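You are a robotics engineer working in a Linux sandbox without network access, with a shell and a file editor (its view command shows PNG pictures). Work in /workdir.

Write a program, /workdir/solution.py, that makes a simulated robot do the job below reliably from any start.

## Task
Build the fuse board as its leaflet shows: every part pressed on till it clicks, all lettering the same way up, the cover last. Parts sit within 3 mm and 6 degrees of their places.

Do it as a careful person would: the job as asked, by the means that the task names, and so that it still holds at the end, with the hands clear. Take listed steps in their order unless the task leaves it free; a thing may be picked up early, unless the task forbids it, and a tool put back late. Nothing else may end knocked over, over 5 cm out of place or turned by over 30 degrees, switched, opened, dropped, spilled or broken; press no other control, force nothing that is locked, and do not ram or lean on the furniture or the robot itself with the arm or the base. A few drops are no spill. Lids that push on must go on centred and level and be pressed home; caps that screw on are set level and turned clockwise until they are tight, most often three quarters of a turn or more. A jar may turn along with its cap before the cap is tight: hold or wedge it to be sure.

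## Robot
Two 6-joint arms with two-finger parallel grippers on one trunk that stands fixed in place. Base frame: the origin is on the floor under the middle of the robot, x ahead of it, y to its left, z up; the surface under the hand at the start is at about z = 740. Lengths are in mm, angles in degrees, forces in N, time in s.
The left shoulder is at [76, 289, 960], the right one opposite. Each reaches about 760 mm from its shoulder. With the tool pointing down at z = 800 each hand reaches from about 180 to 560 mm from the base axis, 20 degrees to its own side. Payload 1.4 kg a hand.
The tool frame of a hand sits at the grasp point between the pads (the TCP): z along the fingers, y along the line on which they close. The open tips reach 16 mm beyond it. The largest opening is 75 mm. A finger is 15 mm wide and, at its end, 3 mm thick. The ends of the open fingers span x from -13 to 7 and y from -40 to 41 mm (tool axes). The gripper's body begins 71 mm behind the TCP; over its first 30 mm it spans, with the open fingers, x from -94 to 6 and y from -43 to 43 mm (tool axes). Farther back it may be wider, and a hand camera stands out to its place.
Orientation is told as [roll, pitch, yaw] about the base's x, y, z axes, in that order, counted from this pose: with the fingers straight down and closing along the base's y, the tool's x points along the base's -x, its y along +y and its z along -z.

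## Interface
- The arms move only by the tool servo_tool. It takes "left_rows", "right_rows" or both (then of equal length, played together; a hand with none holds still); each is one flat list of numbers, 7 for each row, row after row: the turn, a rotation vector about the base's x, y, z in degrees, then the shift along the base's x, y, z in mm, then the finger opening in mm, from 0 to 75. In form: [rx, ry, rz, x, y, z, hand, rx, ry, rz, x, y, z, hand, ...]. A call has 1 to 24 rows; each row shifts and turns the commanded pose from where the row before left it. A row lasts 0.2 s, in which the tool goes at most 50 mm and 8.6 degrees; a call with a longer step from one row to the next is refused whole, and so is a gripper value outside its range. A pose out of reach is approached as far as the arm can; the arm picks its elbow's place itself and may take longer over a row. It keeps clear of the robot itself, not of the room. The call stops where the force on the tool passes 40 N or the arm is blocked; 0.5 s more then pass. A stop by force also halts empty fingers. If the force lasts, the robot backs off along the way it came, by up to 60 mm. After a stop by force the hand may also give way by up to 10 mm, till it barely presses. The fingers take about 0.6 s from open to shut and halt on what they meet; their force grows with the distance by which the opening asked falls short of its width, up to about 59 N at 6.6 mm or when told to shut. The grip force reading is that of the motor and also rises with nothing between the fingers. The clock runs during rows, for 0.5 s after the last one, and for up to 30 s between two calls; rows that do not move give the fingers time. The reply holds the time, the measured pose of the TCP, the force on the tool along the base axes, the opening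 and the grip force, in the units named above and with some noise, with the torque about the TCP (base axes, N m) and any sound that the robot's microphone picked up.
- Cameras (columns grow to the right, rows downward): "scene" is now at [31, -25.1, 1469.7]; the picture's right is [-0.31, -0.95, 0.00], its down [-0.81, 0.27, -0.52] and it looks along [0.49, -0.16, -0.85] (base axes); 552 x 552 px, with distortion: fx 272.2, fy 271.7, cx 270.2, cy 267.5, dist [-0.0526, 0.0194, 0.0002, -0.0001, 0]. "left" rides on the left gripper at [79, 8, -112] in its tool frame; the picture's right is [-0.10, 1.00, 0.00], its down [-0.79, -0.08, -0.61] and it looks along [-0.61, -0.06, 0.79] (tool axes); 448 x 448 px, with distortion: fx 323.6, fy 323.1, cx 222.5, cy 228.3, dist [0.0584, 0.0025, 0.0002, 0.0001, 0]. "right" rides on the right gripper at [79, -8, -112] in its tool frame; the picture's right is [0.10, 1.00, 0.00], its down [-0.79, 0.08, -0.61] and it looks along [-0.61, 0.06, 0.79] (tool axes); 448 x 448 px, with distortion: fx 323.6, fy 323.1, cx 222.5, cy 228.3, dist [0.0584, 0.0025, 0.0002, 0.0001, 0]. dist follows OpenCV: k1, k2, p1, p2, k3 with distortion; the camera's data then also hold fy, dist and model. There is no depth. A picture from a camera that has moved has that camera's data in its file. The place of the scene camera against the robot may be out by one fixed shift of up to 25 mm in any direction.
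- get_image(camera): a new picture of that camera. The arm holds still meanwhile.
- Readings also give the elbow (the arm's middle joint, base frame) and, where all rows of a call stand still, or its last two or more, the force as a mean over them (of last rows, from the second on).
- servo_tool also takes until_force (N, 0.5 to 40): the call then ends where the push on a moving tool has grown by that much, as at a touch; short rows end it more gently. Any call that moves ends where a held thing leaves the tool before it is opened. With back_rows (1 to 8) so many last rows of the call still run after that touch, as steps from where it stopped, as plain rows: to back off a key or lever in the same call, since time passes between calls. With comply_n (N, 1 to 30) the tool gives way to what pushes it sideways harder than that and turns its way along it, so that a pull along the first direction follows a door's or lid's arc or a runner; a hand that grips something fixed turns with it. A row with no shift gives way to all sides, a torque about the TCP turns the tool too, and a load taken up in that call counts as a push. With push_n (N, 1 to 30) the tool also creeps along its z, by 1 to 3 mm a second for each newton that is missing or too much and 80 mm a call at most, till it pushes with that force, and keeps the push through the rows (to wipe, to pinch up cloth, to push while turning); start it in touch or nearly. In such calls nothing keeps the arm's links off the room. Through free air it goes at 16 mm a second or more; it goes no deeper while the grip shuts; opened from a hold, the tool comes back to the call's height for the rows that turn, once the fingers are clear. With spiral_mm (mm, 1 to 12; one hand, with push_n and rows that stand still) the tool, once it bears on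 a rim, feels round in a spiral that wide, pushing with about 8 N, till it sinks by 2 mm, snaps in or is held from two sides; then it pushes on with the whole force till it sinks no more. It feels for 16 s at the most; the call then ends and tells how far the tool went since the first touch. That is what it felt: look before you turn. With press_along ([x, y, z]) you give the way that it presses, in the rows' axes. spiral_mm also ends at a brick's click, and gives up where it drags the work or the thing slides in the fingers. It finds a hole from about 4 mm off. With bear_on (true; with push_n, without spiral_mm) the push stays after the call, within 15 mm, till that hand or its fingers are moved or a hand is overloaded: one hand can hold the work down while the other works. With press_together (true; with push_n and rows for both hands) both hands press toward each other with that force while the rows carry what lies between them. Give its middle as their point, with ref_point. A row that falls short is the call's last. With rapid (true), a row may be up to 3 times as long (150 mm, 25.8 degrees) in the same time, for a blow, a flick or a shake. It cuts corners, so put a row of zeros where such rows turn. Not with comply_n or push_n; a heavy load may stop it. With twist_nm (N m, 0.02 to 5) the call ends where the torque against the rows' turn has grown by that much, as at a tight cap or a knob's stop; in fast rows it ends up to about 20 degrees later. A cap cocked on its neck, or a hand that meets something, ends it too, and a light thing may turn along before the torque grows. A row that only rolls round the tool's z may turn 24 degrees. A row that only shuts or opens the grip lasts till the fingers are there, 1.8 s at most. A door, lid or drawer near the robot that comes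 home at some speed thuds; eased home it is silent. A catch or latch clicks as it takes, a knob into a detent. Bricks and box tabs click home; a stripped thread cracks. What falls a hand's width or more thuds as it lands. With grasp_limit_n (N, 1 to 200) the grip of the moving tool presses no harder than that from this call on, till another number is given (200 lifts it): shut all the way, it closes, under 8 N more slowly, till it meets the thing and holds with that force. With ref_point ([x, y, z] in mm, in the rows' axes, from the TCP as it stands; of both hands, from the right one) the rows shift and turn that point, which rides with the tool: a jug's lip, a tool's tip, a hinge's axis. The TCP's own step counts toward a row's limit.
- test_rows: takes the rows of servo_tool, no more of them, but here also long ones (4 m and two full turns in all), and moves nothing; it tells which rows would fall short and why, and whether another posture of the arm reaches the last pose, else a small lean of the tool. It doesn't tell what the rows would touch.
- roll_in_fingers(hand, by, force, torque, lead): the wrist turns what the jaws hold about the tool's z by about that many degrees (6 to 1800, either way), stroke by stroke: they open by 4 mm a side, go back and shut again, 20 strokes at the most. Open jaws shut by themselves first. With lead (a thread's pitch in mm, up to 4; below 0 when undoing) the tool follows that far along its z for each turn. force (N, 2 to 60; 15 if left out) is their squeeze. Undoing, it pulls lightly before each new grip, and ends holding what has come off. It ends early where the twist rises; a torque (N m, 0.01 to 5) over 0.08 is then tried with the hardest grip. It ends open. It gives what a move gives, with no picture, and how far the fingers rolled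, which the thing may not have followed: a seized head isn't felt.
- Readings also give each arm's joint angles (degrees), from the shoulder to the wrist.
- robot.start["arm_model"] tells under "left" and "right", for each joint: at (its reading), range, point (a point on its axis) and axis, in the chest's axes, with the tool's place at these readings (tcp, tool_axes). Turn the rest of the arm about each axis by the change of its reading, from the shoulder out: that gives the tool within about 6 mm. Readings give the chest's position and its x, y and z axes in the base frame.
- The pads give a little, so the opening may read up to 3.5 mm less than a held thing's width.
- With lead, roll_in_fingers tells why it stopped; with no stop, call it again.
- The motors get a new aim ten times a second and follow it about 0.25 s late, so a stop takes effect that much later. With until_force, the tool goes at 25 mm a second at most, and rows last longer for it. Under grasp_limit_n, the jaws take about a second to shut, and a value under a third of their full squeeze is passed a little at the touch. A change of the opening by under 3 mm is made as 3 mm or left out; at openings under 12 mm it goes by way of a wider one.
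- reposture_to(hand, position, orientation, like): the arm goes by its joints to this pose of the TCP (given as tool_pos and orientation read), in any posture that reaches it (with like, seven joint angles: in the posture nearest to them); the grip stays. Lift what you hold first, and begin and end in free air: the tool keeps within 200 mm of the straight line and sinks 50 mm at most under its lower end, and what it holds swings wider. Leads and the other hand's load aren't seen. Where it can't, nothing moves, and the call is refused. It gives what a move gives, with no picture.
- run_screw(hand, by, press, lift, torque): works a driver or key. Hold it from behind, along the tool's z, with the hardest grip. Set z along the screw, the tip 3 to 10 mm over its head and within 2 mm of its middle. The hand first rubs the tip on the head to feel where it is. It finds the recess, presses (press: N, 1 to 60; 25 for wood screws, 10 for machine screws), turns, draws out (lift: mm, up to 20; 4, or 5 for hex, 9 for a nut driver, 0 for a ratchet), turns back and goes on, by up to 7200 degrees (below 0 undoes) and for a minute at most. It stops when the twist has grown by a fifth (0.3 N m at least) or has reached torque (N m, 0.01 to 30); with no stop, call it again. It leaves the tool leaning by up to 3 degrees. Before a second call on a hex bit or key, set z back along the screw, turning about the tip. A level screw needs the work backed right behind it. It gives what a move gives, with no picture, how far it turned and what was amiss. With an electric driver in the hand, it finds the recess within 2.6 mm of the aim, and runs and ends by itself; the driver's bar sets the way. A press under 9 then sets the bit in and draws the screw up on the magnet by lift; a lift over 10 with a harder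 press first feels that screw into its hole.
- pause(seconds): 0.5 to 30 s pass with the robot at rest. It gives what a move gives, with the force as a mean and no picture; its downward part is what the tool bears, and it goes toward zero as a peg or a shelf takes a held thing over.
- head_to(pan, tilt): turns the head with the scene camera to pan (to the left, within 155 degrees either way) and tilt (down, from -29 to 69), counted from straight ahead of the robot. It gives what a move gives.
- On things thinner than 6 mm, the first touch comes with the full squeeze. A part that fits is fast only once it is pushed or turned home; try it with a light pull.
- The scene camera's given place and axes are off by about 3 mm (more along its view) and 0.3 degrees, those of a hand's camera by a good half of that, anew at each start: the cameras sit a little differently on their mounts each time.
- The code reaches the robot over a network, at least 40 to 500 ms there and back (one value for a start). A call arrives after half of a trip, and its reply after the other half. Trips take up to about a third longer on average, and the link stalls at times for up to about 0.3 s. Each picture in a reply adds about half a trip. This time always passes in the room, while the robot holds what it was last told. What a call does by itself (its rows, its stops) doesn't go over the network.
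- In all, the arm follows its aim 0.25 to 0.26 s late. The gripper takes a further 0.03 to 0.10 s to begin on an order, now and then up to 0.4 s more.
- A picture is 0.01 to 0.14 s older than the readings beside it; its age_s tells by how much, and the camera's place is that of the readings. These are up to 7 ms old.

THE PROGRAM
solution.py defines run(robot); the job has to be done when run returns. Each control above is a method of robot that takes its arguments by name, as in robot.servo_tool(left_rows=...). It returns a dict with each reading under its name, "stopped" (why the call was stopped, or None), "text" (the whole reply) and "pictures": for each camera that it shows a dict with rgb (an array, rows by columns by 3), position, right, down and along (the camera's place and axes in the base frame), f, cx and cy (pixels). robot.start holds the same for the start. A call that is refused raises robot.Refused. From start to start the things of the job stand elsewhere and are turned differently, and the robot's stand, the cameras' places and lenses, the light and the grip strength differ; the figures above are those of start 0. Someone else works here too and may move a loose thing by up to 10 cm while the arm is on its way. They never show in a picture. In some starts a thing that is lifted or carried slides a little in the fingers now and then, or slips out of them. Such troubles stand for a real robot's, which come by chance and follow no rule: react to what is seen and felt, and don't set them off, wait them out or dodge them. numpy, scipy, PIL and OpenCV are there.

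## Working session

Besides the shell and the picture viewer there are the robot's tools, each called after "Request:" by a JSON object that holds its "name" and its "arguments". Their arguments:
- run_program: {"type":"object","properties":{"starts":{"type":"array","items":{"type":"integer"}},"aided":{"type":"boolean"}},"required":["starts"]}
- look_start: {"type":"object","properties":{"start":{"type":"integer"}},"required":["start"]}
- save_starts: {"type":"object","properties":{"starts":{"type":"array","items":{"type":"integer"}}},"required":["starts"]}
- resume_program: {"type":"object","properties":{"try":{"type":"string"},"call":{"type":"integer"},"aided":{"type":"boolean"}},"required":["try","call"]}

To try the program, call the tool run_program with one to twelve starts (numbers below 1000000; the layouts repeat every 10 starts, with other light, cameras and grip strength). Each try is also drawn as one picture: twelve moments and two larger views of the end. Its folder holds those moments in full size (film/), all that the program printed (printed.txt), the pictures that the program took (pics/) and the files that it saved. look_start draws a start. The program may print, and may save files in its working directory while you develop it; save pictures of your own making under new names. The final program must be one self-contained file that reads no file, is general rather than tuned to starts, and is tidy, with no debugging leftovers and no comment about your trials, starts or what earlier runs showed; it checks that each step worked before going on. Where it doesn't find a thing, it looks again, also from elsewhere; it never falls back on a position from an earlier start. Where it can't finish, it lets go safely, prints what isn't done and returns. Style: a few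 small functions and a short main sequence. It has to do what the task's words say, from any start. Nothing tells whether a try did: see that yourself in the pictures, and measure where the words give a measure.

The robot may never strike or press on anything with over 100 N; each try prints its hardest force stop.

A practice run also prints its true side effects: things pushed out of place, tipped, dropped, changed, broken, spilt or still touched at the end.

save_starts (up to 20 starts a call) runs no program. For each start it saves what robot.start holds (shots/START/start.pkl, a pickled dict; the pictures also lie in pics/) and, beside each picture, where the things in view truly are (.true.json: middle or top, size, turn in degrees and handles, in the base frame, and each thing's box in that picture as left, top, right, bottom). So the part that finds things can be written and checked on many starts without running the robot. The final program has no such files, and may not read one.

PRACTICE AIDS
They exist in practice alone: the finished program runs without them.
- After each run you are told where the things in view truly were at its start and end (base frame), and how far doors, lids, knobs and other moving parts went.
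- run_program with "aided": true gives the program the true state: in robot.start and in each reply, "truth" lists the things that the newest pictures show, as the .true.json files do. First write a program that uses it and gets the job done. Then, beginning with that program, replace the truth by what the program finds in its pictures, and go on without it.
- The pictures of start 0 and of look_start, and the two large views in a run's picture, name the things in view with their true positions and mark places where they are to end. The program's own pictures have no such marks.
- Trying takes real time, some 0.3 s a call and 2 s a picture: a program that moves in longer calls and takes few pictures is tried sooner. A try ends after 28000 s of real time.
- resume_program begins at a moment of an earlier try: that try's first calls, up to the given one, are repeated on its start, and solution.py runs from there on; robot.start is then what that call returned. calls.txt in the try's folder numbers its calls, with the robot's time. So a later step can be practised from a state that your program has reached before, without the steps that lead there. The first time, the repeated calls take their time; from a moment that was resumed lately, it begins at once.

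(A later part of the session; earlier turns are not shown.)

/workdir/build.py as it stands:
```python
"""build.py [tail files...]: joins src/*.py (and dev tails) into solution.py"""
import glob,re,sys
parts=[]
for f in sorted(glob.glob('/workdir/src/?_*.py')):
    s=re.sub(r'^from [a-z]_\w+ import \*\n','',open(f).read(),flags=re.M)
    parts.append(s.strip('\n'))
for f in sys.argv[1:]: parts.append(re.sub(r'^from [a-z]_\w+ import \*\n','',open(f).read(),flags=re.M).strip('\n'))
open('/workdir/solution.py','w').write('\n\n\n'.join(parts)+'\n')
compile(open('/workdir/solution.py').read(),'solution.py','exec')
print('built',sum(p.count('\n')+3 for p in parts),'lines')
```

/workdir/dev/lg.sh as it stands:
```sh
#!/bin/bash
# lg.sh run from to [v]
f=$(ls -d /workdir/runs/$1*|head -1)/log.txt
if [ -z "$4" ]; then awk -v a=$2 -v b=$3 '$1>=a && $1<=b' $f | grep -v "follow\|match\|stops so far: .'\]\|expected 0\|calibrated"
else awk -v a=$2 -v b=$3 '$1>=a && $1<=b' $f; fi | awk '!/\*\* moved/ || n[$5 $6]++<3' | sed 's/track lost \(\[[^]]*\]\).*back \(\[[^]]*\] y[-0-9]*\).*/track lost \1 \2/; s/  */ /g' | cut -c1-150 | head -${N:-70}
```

```bash
cd /workdir && N=60 dev/lg.sh 071_start337 650 690 v | cut -c1-170; echo; N=30 dev/lg.sh 068_start327 628 645 v
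```

```text
652 1604 follow 4 0 r - err [-0.5 -0.5 -1. ] [-0.06 0.03 0.18 -0.11 0.01 -0.06] F [-0.4, 0.1, -4.3]
652 1604 -> True
653 1608 follow 16 1 r - err [-0.7 0.1 0.9] [-0.13 -0.17 -0.04 0.13 0. 0.21] F [4.2, -2.4, 2.6]
655 1610 track lost [] [472.0, -161.0] y-77
655 1610 PICK green breaker [719. 133.4] left x -52.5 lean 53 cost 20
657 1622 follow 22 1 l - err [-3.6 -2.6 -5.1] [ 0.4 0.25 0.41 0.07 0.08 -0.05] F [-12.0, 5.6, -0.4]
658 1622 match green breaker 0.54 [ 2.2 1.8 0.1 0.7 -2.7 0.1] pic 658
658 1622 expected 0.58
658 1622 identify green breaker 0.59 [724.1 135.9 781.7] off [-0. -0.1] yaw -63 up 1.00 ['green lever [719.0, 132.0] y-63 t0 z740.0'] pic 658
658 1622 calibrated l [-0. 0. 0.1 6.6 -0.7 0.5 27.5 2.4 -4.1] [723.8 136.1 780.7] tilt 2.5
659 1625 follow 5 1 l - err [-1.5 0.7 -2. ] [ 0.03 -0.03 0.39 -0.01 0.14 -0. ] F [-14.1, 6.3, 1.8]
660 1625 match green breaker 0.37 [ 2.6 -0.1 -0.5 -0.1 1. -0.3] pic 660
660 1625 match green breaker 0.41 [ 3.2 -0.2 -0.4 -0.1 1.5 -0.5] pic 660
661 1628 follow 1 1 l - err [-0.8 -0.5 -0.4] [ 0.12 -0.32 0.85 -0.71 0.17 -0.2 ] F [-14.6, 7.0, 0.8]
662 1628 match green breaker 0.42 [ 2.2 0.2 -0.1 -0.5 1.5 -0.3] pic 662
662 1628 match green breaker 0.43 [ 3.5 0.5 0.2 -1. 2.9 -0.3] pic 662
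663 1632 follow 8 0 l - err [ 0.8 -3.1 -0.5] [ 0.15 -1.62 3.83 -3.29 -0.37 -0.14] F [-16.1, 5.3, 1.4]
664 1633 !! servo_tool ['stopped in row 2 (left hand): the force on the tool passed its limit at 40 N (the readings are from after the stop); the comm
666 1637 !! servo_tool ['stopped in row 6 (left hand): the force on the tool passed its limit at 40 N (the readings are from after the stop); the comm
667 1638 TROUBLE the left arm stopped in row 6 (left hand): the force on the tool passed its limit at 40 N (the readings are from after the stop); the
667 1638 PUT [719. 133.4 740. ] yaw -63
668 1642 follow 9 1 l green err [ 0.2 3.8 -0.4] [-0.31 -0.68 1.53 -0.99 0.03 -0.16] F [-14.7, 7.4, -0.9]
669 1642 match green breaker 0.09 [-1.1 -0.2 -0.5 0. 0.7 0.1] pic 669
669 1642 match green breaker 0.10 [-2.5 -0.1 2.6 0.1 1. -0. ] pic 669
670 1644 follow 4 0 l green err [1.4 3.1 0.9] [-0.28 0.38 -0.98 0.68 0.14 0.11] F [1.1, -0.3, 2.4]
671 1646 follow 1 0 l green err [ 1.3 3. -10.6] [-0.27 1.36 -0.36 -0.95 -0.01 -0.43] F [12.5, -5.7, 1.0]
672 1648 follow 1 0 l green err [-0.3 3. -2.9] [-0.23 0.19 0.14 0.02 0.08 0.23] F [2.5, -1.2, -4.4]
673 1649 follow 1 0 l green err [-2. 3.2 -2.7] [-0.21 -0.23 0.78 0.08 -0.08 -0.15] F [-7.7, 3.0, 2.7]
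674 1651 follow 1 0 l green err [2. 1.8 3.3] [-0.22 -0.18 -0.21 -0.01 -0.04 -0.13] F [-11.0, 5.7, 2.1]
675 1653 follow 2 0 l green err [7.1 2.2 7.3] [-0.11 -0.08 -0.13 -1.95 1.37 -0.03] F [-7.8, 3.5, 3.9]
675 1653 let_go [717.8 131.4 785.5] [-7.8, 3.5, 3.9]
678 1658 follow 4 0 l - err [3.8 1.7 4.8] [-0.26 0.16 -1.14 0.36 0.12 -0.13] F [14.0, -6.5, -1.5]
680 1666 follow 23 1 l - err [ 0.1 -0.9 1.8] [ 0.1 -0.17 -0.26 0.33 -0.12 -0.04] F [4.1, 2.1, 2.3]
682 1667 track lost [] [472.0, -161.0] y-77
682 1667 PICK green breaker [730.4 146.1] left x -60.0 lean 60 cost 31
684 1679 follow 22 1 l - err [-1.1 -2.3 -3.3] [ 0.2 0.34 -0.08 0.05 -0.2 -0.04] F [-10.7, 6.2, 1.6]
685 1679 match green breaker 0.53 [ 1.9 4. -1.5 1. -1.3 1. ] pic 685
685 1679 expected 0.52
685 1679 identify green breaker 0.51 [732.8 152.5 778.7] off [-0.1 0.3] yaw -60 up 1.00 ['green lever [726.0, 147.0] y-62 t0 z740.0'] pic 685
685 1679 calibrated l [-0. 0. 0.1 6.7 -0.8 0.6 27.7 2.7 -4. ] [733. 152.3 778.4] tilt 1.5
686 1682 follow 5 1 l - err [ 1.3 0.5 -0.3] [-0.1 0.25 -0.35 -0.06 -0.02 0.1 ] F [-13.3, 6.1, 1.9]
687 1682 match green breaker 0.45 [ 0.9 -0.7 1. -0.5 1.3 -0.2] pic 687
687 1682 match green breaker 0.46 [ 1.2 -0.5 1.2 -0.8 1.8 -0.1] pic 687
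688 1686 follow 7 0 l - err [-0.3 1.2 -1.1] [-0.15 -0.28 0.78 -0.53 -0.31 -0.15] F [-15.9, 5.8, 1.8]
690 1690 follow 3 1 l green err [ 2.2 -0.4 6.5] [-0.05 -0.49 -0.09 -0.25 -0.09 -0.06] F [2.0, -0.7, -4.2]

629 1344 track lost [] [473.0, -162.0] y-76
629 1344 PICK green breaker [712.5 132.7] left x -52.5 lean 53 cost 20
631 1355 follow 22 1 l - err [-8.4 -0.2 -7.6] [ 0.37 -0.94 3.11 -1.17 -0.11 -0.06] F [-9.6, 4.8, 0.8]
632 1355 match green breaker 0.53 [ 6.5 -2.4 -0.9 1.4 -3.3 2. ] pic 632
632 1355 expected 0.58
632 1355 identify green breaker 0.59 [721.7 132.3 782.2] off [ 0.5 -1.8] yaw -65 up 1.00 ['green lever [719.0, 132.0] y-63 t0 z740.0'] pic 632
632 1355 calibrated l [-0. 0.3 0.1 5.7 -0.7 0.3 24. 2.1 -3.3] [720.8 134.4 780.6] tilt 3.3
633 1358 follow 6 1 l - err [ 1.2 -2.3 -0.7] [ 0.12 -0.08 0.63 -1.27 -0.11 0.14] F [-13.2, 6.9, 1.4]
634 1358 match green breaker 0.40 [ 6.4 2.7 -1.2 -0.4 1. -0.5] pic 634
634 1358 match green breaker 0.41 [ 6.6 2.6 -1.1 -0.5 1.5 -1.4] pic 634
635 1362 follow 8 0 l - err [ 1.7 -5.6 4.4] [ 0.38 -1.23 2.13 -2.22 0. 0.34] F [-21.0, 4.8, 10.1]
637 1364 !! servo_tool ['stopped in row 2 (left hand): the force on the tool passed its limit at 40 N (the readings are from after the stop); the comm
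638 1365 TROUBLE the left arm stopped in row 2 (left hand): the force on the tool passed its limit at 40 N (the readings are from after the stop); the
638 1365 PUT [712.5 132.7 740. ] yaw -63
639 1368 follow 10 1 l green err [-0. 1.3 -2.7] [-0.12 0.46 -0.45 0.33 -0.02 0.08] F [3.7, -2.2, 0.6]
640 1368 match green breaker 0.05 [ 1.2 -0.1 1. -0.2 -0.1 0.4] pic 640
640 1368 match green breaker 0.05 [ 0.6 0. 2. -0.2 0.1 0.4] pic 640
641 1370 follow 3 0 l green err [-3.1 -1.5 -0.9] [ 0.16 0.11 -0.53 1.37 -0.31 -0.03] F [-0.5, 0.5, 2.7]
642 1372 follow 1 0 l green err [-4.7 2.9 -8.6] [-0.11 0.68 -0.26 1.35 -0.2 -0.23] F [-7.1, 2.3, 1.0]
643 1373 follow 1 0 l green err [-1.7 -1.1 0.5] [ 0.13 0.42 -1.37 1.76 -0.04 0.23] F [11.9, -5.6, -2.0]
644 1375 follow 1 0 l green err [-0.1 1.8 6.8] [-0.08 -0.06 -1.59 2.14 0.32 0.13] F [10.2, -4.7, -4.0]
644 1375 let_go [703.8 130.1 799.7] [10.2, -4.7, -4.0]
```

```bash
cd /workdir && cat src/c_vision.py src/d_find.py
```

```text
from b_model import *
# ---------------------------------------------------------------- pictures and fitting a shape to their edges

CONTRAST = np.array([1, 3, 1.5], np.float32)
MOUNT_SHIFTS = spread(np.full(3, -6.25), np.full(3, 6.25), .5)


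class View:
    """An undistorted picture as log brightness, greenness and warmth."""

    def __init__(self, picture):
        self.focal = np.array([picture['f'], picture.get('fy', picture['f'])])
        self.centre, self.size = np.array([picture['cx'], picture['cy']]), np.array(picture['rgb'].shape[1::-1])
        lens = np.vstack([np.column_stack([np.diag(self.focal), self.centre]), (0, 0, 1)])
        source, _ = cv2.initUndistortRectifyMap(lens, np.array(picture.get('dist', np.zeros(5)), float), None, lens,
                                                tuple(self.size), cv2.CV_32FC2)
        rgb = cv2.remap(np.array(picture['rgb']), source, None, cv2.INTER_CUBIC, borderMode=cv2.BORDER_REPLICATE)
        r, g, b = cv2.split(np.log(np.float32(rgb) + 10))
        self.tints = cv2.merge([.3 * r + .5 * g + .2 * b, g - (r + b) / 2, (r - b) / 2])
        u, _, v = np.linalg.svd(np.column_stack([picture['right'], picture['down'], picture['along']]))
        self.T, self.slopes = pose(picture['position'], u @ v), {}
        self.free = ((source > 6) & (source < self.size - 7)).all(-1)

    def hide_hand(self, tool, opening):
        hand = np.zeros(self.free.shape, np.uint8)
        hand[325:] = 1
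        for finger in self.project(tool, finger_points(opening)):
            for sections in zip(finger, finger[1:]):
                cv2.fillConvexPoly(hand, cv2.convexHull(np.int32(np.vstack(sections).round())), 1)
        self.free, self.slopes = self.free & (cv2.dilate(hand, np.ones((7, 7))) == 0), {}

    def pixels(self, points):
        return points[..., :2] / np.maximum(points[..., 2:], 1) * self.focal + self.centre

    def project(self, T, points):
        return self.pixels(apply(inv(self.T) @ T, points))

    def rays(self, pixels):
        return unit(np.concatenate([(pixels - self.centre) / self.focal, np.ones(pixels.shape[:-1] + (1,))], -1))

    def spots(self, pixels, height):
        """Where the rays of pixels meet a level."""
        rays = self.rays(pixels) @ self.T[:3, :3].T
        return self.T[:2, 3] + rays[..., :2] * (height - self.T[2, 3]) / rays[..., 2:]

    def at(self, image, pixels):
        index = np.clip(pixels.round(), 0, self.size - 1).astype(int)
        return image[index[..., 1], index[..., 0]]

    def gradient(self, blur):
        if blur not in self.slopes:
            smooth = np.dstack([cv2.GaussianBlur(self.tints[..., 0], (0, 0), blur),
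                                cv2.GaussianBlur(self.tints[..., 1:], (0, 0), max(blur, 1.2))]) * CONTRAST
            self.slopes[blur] = [cv2.Sobel(smooth, -1, *d, scale=max(blur, 1) / 8) * self.free[..., None]
                                 for d in ((1, 0), (0, 1))]
        return self.slopes[blur]


def mount_votes(view, tool, opening):
    """For each shift of a hand's camera, how well the fingertips' outlines then lie on edges from dark to light."""
    corners = np.array([(TIP + (0, opening / 2, 0)) * (1, k, 1) for k in (-1, 1)])
    corners[0] = corners[0, ::-1]
    points = np.linspace(corners[:, :-1], corners[:, 1:], 9)
    normals = unit(np.diff(view.project(tool, points), axis=0)[::2]).reshape(-1, 2)[:, ::-1] * (-1, 1)
    pixels = np.float32(view.project(tool, points[1::2].reshape(-1, 3) - MOUNT_SHIFTS[:, None]))
    gx, gy = (cv2.remap(g[..., 0], pixels, None, cv2.INTER_LINEAR) for g in view.gradient(.8))
    return np.sqrt((gx * normals[:, 0] + gy * normals[:, 1]).clip(0) + .01).mean(1)


def colour_steps(view, scene, pixels, normals):
    """The change of tint that the shapes should show across pixels, and whether its sign of brightness is sure."""
    rays = view.rays(np.vstack([pixels + .9 * normals, pixels - .9 * normals]))
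    depth, colour, facing = np.full(len(rays), 1e4), np.zeros(len(rays), int), np.tile(view.T[2, :3], (len(rays), 1))
    for shape, T in scene:
        hit = shape.cast(T, rays)
        nearer = hit[0] < depth
        depth[nearer], colour[nearer], facing[nearer] = (h[nearer] for h in hit)
    lit = TINTS[colour] - np.outer(1 - np.clip(facing @ view.T[2, :3], 0, 1), (.6, 0, 0))
    step, gap, turn, outline = (np.subtract(*np.split(a, 2)) for a in (lit * CONTRAST, depth, facing, np.sign(colour)))
    bend = (abs(turn).sum(1) > .5) | (abs(gap) > 4)
    sure = (abs(step[:, 0]) > .4) & (outline == 0)
    step[:, 0] = np.where(sure, step[:, 0], np.where(outline, .4, .3 * bend + abs(step[:, 0])))
    return step, sure


def thinned(index, most):
    return index if len(index) <= most else index[np.linspace(0, len(index) - 1, most).astype(int)]


def ranked(fits):
    return sorted(fits, key=lambda fit: -fit[0])


def bell(steps, width):
    return np.exp(-.5 * (steps / width) ** 2)


class Guess:
    """A pose, and how far it may be off along and about the axes of a frame."""

    def __init__(self, T, frame, doubt):
        self.T, self.frame, self.certainty = T, frame, np.array(doubt, float) ** -2

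    def moved(self, change):
        return self.frame @ pose(change[:3], rot(*change[3:])) @ inv(self.frame) @ self.T

    def surprise(self, change):
        return change ** 2 @ self.certainty * .004


class Edges:
    """The points on a shape's edges that a view should show, and the search for them in the picture."""

    def __init__(self, view, shape, T, others=(), most=600):
        scene = [(s, inv(view.T) @ U) for s, U in [(shape, T), *others]]
        points, ways = apply(scene[0][1], shape.points), shape.ways @ scene[0][1][:3, :3].T
        shown = thinned(np.flatnonzero((points[:, 2] > 30) & view.at(view.free, view.pixels(points))), 5 * most)
        for s, U in scene:
            shown = shown[s.cast(U, unit(points[shown]), .05)[0] > norm(points[shown], axis=1) - .6]
        pixels = view.pixels(points[shown])
        normals = unit(view.pixels(points[shown] + ways[shown]) - pixels)[:, ::-1] * (-1, 1)
        step, sure = colour_steps(view, scene, pixels, normals)
        kept = thinned(np.flatnonzero(norm(step, axis=1) > .15), most)
        self.view, self.points, self.sure = view, shape.points[shown[kept]], sure[kept]
        self.normals, self.step = np.float32(normals[kept]), np.float32(unit(step[kept]))
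        # Edges that crowd together, or that run the way of many others, count for less.
        gaps, alike = np.float32(pixels[kept] - pixels[kept, None]), abs(self.normals @ self.normals.T) ** 8
        crowd = (alike * bell(norm(gaps, axis=-1), 5) * bell(np.einsum('ijk,ik->ij', gaps, self.normals), 1.5)).sum(1)
        weight = np.minimum(norm(step[kept], axis=1), .6 + .5 * norm(step[kept, 1:], axis=1)) * 4 / crowd
        self.vote = weight / np.sqrt(alike @ weight + 5)
        self.vote /= self.vote.sum() + 1

    def place(self, guess, change):
        """The points' pixels under a change of pose, and how fast each part of the change moves them across."""
        pixels, *varied = (self.view.project(guess.moved(change + d), self.points) for d in .01 * np.eye(7, 6, -1))
        return pixels, ((np.array(varied) - pixels) * self.normals).sum(-1) / .01

    def answer(self, pixels, blur):
        """How well, and how strongly, the picture shows each edge at the pixels tried for it."""
        gx, gy = (cv2.remap(g, np.float32(pixels), None, cv2.INTER_LINEAR) for g in self.view.gradient(blur))
        across = gx * self.normals[:, :1, None] + gy * self.normals[:, 1:, None]
        across[~self.sure, :, 0] = abs(across[~self.sure, :, 0])
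        strength = np.einsum('ijk,ik->ij', across, self.step)
        return strength / np.sqrt(np.einsum('ijk,ijk->ij', gx, gx) + np.einsum('ijk,ijk->ij', gy, gy) + .0012), strength

    def peaks(self, pixels, reach):
        """Steps across the edges, and the votes of the picture's edges that lie at them."""
        steps = np.arange(-reach, reach + .1, .5)
        likeness, strength = self.answer(pixels[:, None] + steps[:, None] * self.normals[:, None], .8)
        peak = strength >= cv2.dilate(strength, np.ones((1, 5)))
        return steps, peak * likeness ** 2 * np.sqrt(np.clip(strength / .1, 0, 1.5)) * self.vote[:, None]

    def score(self, T):
        steps, votes = self.peaks(self.view.project(T, self.points), 3)
        return (votes @ bell(steps, .8)).sum()

    def slides(self, guess, span):
        """The likeliest changes of pose, found by sliding the edges over the picture by up to `span` pixels."""
        (pixels, rates), ticks = self.place(guess, np.zeros(6)), np.arange(-span, span + 1, 2.0)
        grid = np.stack(np.meshgrid(ticks, ticks), -1)
        scores = (self.vote @ self.answer(pixels[:, None] + grid.reshape(-1, 2), 2)[0]).reshape(len(ticks), -1)
        tops = scores >= cv2.dilate(scores, np.ones((5, 5)))
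        solver = inv(rates @ rates.T + len(pixels) * np.diag(guess.certainty)) @ rates @ self.normals
        return [solver @ slide for slide in grid[tops][np.argsort(-scores[tops])[:3]]]

    def anneal(self, guess, change, reach):
        """The change of pose near the given one that gets the most votes, by a search from coarse to fine."""
        pixels, rates = self.place(guess, change)
        steps, votes = self.peaks(pixels, 2 * reach)
        rng, tries, rows = np.random.default_rng(0), np.zeros((1, 6)), np.arange(len(votes)) * len(steps)
        for blur in np.geomspace(reach / 2, .6, 8):
            scatter = inv(rates @ rates.T / len(votes) * 4 / blur ** 2 + np.diag(guess.certainty))
            tries = np.vstack([tries, rng.choice(tries, 1200) + rng.multivariate_normal(np.zeros(6), scatter, 1200)])
            soft = votes @ bell(steps - steps[:, None], max(.8, .6 * blur))
            columns = np.clip(2 * (tries @ rates - steps[0]) + .5, 0, len(steps) - 1).astype(int)
            tries = tries[np.argsort(guess.surprise(change + tries) - soft.take(rows + columns).sum(1))[:40]]
        return change + tries[0]

    def refine(self, guess, change):
        """The change of pose after pulling the edges onto the nearest ones in the picture."""
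        pixels, rates = self.place(guess, change)
        (steps, votes), more = self.peaks(pixels, 4), np.zeros(6)
        for blur in (1.2, 1, .8, .7, .7, .7):
            pull = 200 * votes * bell(steps - (more @ rates)[:, None], blur)
            more = np.linalg.solve(rates * pull.sum(1) @ rates.T + np.diag(guess.certainty),
                                   rates @ pull @ steps - guess.certainty * change)
        return change + more


def match(view, shape, guess, span, others=()):
    """The score (about 0.6 if good, under 0.25 if not) and pose of the best fit within `span` pixels of the guess."""
    first, fits = Edges(view, shape, guess.T, others, 250), [(0, guess.T)]
    if len(first.points) >= 12:
        for start in first.slides(guess, span) if span > 10 else [np.zeros(6)]:
            change = first.anneal(guess, start, min(span, 10))
            edges = Edges(view, shape, guess.moved(change), others, 500)
            if len(edges.points) >= 12:
                change = edges.refine(guess, edges.anneal(guess, change, 4))
                fits.append((edges.score(guess.moved(change)) - guess.surprise(change), guess.moved(change)))
    return ranked(fits)[0]
from c_vision import *
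# ---------------------------------------------------------------- finding things by their colours

MIDDLE = np.array([400, -170])
MARKER = Shape(box(25, 25, 25, 'white'), 30)
FACES = [rot(*r) for r in ((0, 0, 0), (0, 90, 0), (0, -90, 0), (90, 0, 0), (-90, 0, 0), (180, 0, 0))]


def table_tint(view, tints):
    """The table's tint in a view. Whatever the camera's cast, the table is the greenest of the wide pale areas."""
    plain, spots = tints[::2, ::2], view.spots(np.indices(view.size).T[::2, ::2], TABLE)
    light, green, warm = plain.transpose(2, 0, 1)
    plain = plain[view.free[::2, ::2] & (norm(spots - MIDDLE, axis=-1) < 700) & (light > 3.8) & (abs(green - .1) < .1)
                  & (abs(warm - .05) < .2)]
    if len(plain) < 1000:
        raise Trouble('the table is not in view')
    green = np.sort(plain[:, 1])[-400]
    for _ in range(5):
        alike = plain[abs(plain[:, 1] - green) < .035]
        green = np.median(alike[:, 1])
    return np.float32([np.percentile(alike[:, 0], 75), green, np.median(alike[:, 2])])


class Paint:
    """For each colour, how much more each pixel of a view looks like it than like the bare table."""

    def __init__(self, view):
        tints = cv2.GaussianBlur(view.tints, (0, 0), .6)
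        tints -= table_tint(view, tints)
        maps = []
        for tint in np.float32(TINTS):
            darker, hue = tint[0] - tints[..., 0], tint[1:]
            share = np.clip(tints[..., 1:] @ hue / (hue @ hue + 1e-6), .55, 1.3)
            off = (tints[..., 1:] - share[..., None] * hue) / (np.float32((.025, .06)) + .1 * norm(hue))
            shade = np.maximum(darker / 1.1, -darker / max(.35, 2 * norm(hue)))
            maps.append(bell(norm(off, axis=-1), 1) * bell(shade, 1))
        self.view, self.table, self.light = view, maps[0] > .25, tints[..., 0]
        self.maps = (np.array(maps) - maps[0]) * view.free
        self.maps[0] = (np.minimum(3 * maps[0], 1.5) - .5) * view.free
        self.taken, self.shaded = np.zeros(self.table.shape, np.uint8), tints[..., 0] < -.9
        self.lit = np.uint8((maps[0] > .6) & (tints[..., 0] > -.4))

    def top(self):
        """The pixels within the table's outline."""
        lit = np.argwhere(cv2.morphologyEx(self.lit, cv2.MORPH_OPEN, np.ones((5, 5))))[:, ::-1]
        spots = self.view.spots(lit, TABLE)
        near = norm(spots - MIDDLE, axis=1) < 700
        near &= spots[:, 0] > np.percentile(spots[near, 0], 2) - 10
        return cv2.fillConvexPoly(np.zeros_like(self.lit), cv2.convexHull(np.int32(lit[near])), 1)

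    def claim(self, shape, T):
        """Takes the pixels of a thing that is known out of the search."""
        for corners in self.view.project(T, shape.corners):
            cv2.fillConvexPoly(self.taken, cv2.convexHull(np.int32(corners.round())), 1)
        self.maps[:, self.taken > 0] = 0

    def dim(self):
        """Lets all that is dim and grey count as bare ground."""
        plain = (self.light < .1) & (self.maps[NAMES.index('yellow'):].max(0) < .3)
        self.maps[0] = np.maximum(self.maps[0], np.where(plain, 1, -.5) * self.view.free)
        self.maps[1] *= np.clip(6 * (self.light - .05), -1, 1)

    def slide(self, shape, T, span, fine, evenness=.4):
        """The best score and pose of a shape that is shifted over the table by up to `span`."""
        view = self.view
        outline = view.project(T, shape.bulk)
        low, high = outline.min(0), outline.max(0)
        pitch = max(1, np.sqrt(np.prod(high - low)) / fine)
        ring = 1 + fine // 14
        lines = [np.arange(a - ring * pitch, b + ring * pitch, pitch) for a, b in zip(low, high)]
        grid = np.stack(np.meshgrid(*lines), -1)
        depth, colour, _ = shape.cast(inv(view.T) @ T, view.rays(grid.reshape(-1, 2)))
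        inside = np.isfinite(depth)
        around = cv2.dilate(np.uint8(inside).reshape(grid.shape[:2]), np.ones((2 * ring + 1,) * 2)).ravel() > inside
        colour, used = colour * inside, inside | around
        weight = np.where(inside, (np.bincount(colour)[colour] + 8.0) ** -evenness, 0)
        weight = (.7 * weight / (weight.sum() + 1e-9) + .3 * around / (around.sum() + 1))[used]
        middle, ticks = apply(T, shape.mid), np.linspace(-span, span, 2 * int(np.ceil(span * fine / shape.size)) + 1)
        shifts = np.stack(np.meshgrid(ticks, ticks, [0]), -1).reshape(-1, 3)
        slides = view.project(pose(middle), shifts) - view.project(pose(), middle)
        places = np.int32(grid.reshape(-1, 2)[used].round())[:, None] + np.int32(slides.round())
        columns, rows = (np.clip(places[..., k], 0, view.size[k] - 1) for k in (0, 1))
        scores = weight @ self.maps.take((colour[used, None] * view.size[1] + rows) * view.size[0] + columns)
        return scores.max(), pose(shifts[scores.argmax()]) @ T

    def search(self, kind, spot, span, rests=(), height=0):
        """Scores and poses of a kind near a spot: for each face it may rest on and each yaw that does well."""
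        found, spots = [], np.tile(spot, (len(kind.yaws), 1))
        for rest in rests or kind.rests:
            poses = raised(kind.shape.resting(rest, spots, kind.yaws), height)
            tries = [self.slide(kind.shape, T, span, 14) for T in poses]
            scores = np.array([score for score, _ in tries])
            tops = np.flatnonzero((scores >= np.roll(scores, 1)) & (scores >= np.roll(scores, -1)))
            found += [tries[k] for k in tops[np.argsort(-scores[tops])[:2]]]
        return found

    def polish(self, shape, T):
        middle = apply(T, shape.mid)
        turned = (nudged(T, np.r_[0, 0, 0, 0, 0, turn], middle) for turn in (-8, -4, 0, 4, 8))
        return ranked(self.slide(shape, U, shape.size / 12, 30) for U in turned)[0]


def find(paint, kind):
    """The score and pose of a big thing in the head camera's picture."""
    spots = spread(np.array([170, -640]), np.array([850, 330]), 150)
    found = [fit for spot in spots for fit in paint.search(kind, spot, 80)]
    found = [paint.polish(kind.shape, T) for _, T in ranked(found)[:6]]
    return paint.polish(kind.shape, ranked(found)[0][1])


def blobs(paint):
    """Spots on the table where the head camera's picture shows something small, the likeliest first."""
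    loose = np.float32(~paint.table & (paint.taken == 0)) * paint.top()
    likely = cv2.GaussianBlur(paint.maps[1:].max(0) * loose, (0, 0), 3) - cv2.GaussianBlur(loose, (0, 0), 16)
    rows, columns = np.nonzero((likely >= cv2.dilate(likely, np.ones((9, 9)))) & (likely > .12))
    spots = paint.view.spots(np.column_stack([columns, rows]), TABLE + 25)
    outside = np.maximum(norm(spots - MIDDLE, axis=1) - 480, spots[:, 1] - 200).clip(0)
    return [spot for _, spot in ranked(zip(likely[rows, columns] - outside / 200, spots)) if norm(spot - MIDDLE) < 600]


def judge(paint, kind, guess, span):
    """The score by edges and colours, the pose and the kind of a thing near a guess."""
    edges, T = match(paint.view, kind.shape, guess, span)
    odd = (Thing(kind, T).height / 50) ** 2 * (kind in SMALL) + .08 * (kind in BREAKERS and T[2, 2] < .5)
    return (edges + paint.slide(kind.shape, T, 0, 80, .85)[0]) / 2 - odd, T, kind


def identify(paint, kinds, spot, span, known=()):
    """The score, pose and kind of the thing that a hand's camera shows near a spot, other than the known ones."""
    found = [(*paint.polish(kind.shape, T), kind)
             for kind in kinds for _, T in ranked(paint.search(kind, spot, span))[:3]]
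    found = ranked(fit for fit in found if not any(other.covers(Thing(fit[2], fit[1]).spot) for other in known))
    fits = [judge(paint, kind, Guess(T, pose(apply(T, kind.shape.mid)), (10, 10, 7, 2.5, 2.5, 4)), 8)
            for rough, T, kind in found if rough > found[0][0] - .2]
    return ranked(fits + [(0, None, None)])[0]


def rummage(paint, kind, spot, known):
    """The score and pose of a part that may lie any way up, and on top of the known things."""
    paint.dim()
    found = [ranked(paint.search(kind, spot, 75, FACES, height))[:7] for height in (10, 45)]
    fits = [(0, pose())]
    for _, T in (paint.polish(kind.shape, T) for _, T in found[0] + found[1]):
        for doubt in (10, 5):
            guess = Guess(T, pose(apply(T, kind.shape.mid)), np.full(6, doubt))
            edges, T = match(paint.view, kind.shape, guess, doubt + 3)
        if not any(other.shape.holds(apply(inv(other.T) @ T, kind.shape.mid), -3) for other in known):
            fits.append(((edges + paint.slide(kind.shape, T, 0, 80, .85)[0]) / 2, T))
    return ranked(fits)[0]
```

```bash
cd /workdir && python3 build.py && grep -n "open(\|pickle\|truth\|import " solution.py; python3 -m pyflakes solution.py 2>&1 | head; awk 'length>120' solution.py | wc -l
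```

```text
built 1683 lines
7:import itertools
8:from collections import Counter, namedtuple
10:import cv2
11:import numpy as np
12:from numpy.linalg import inv, norm
13:from scipy.optimize import least_squares
14:from scipy.spatial.transform import Rotation
python3.13: No module named pyflakes
0
```

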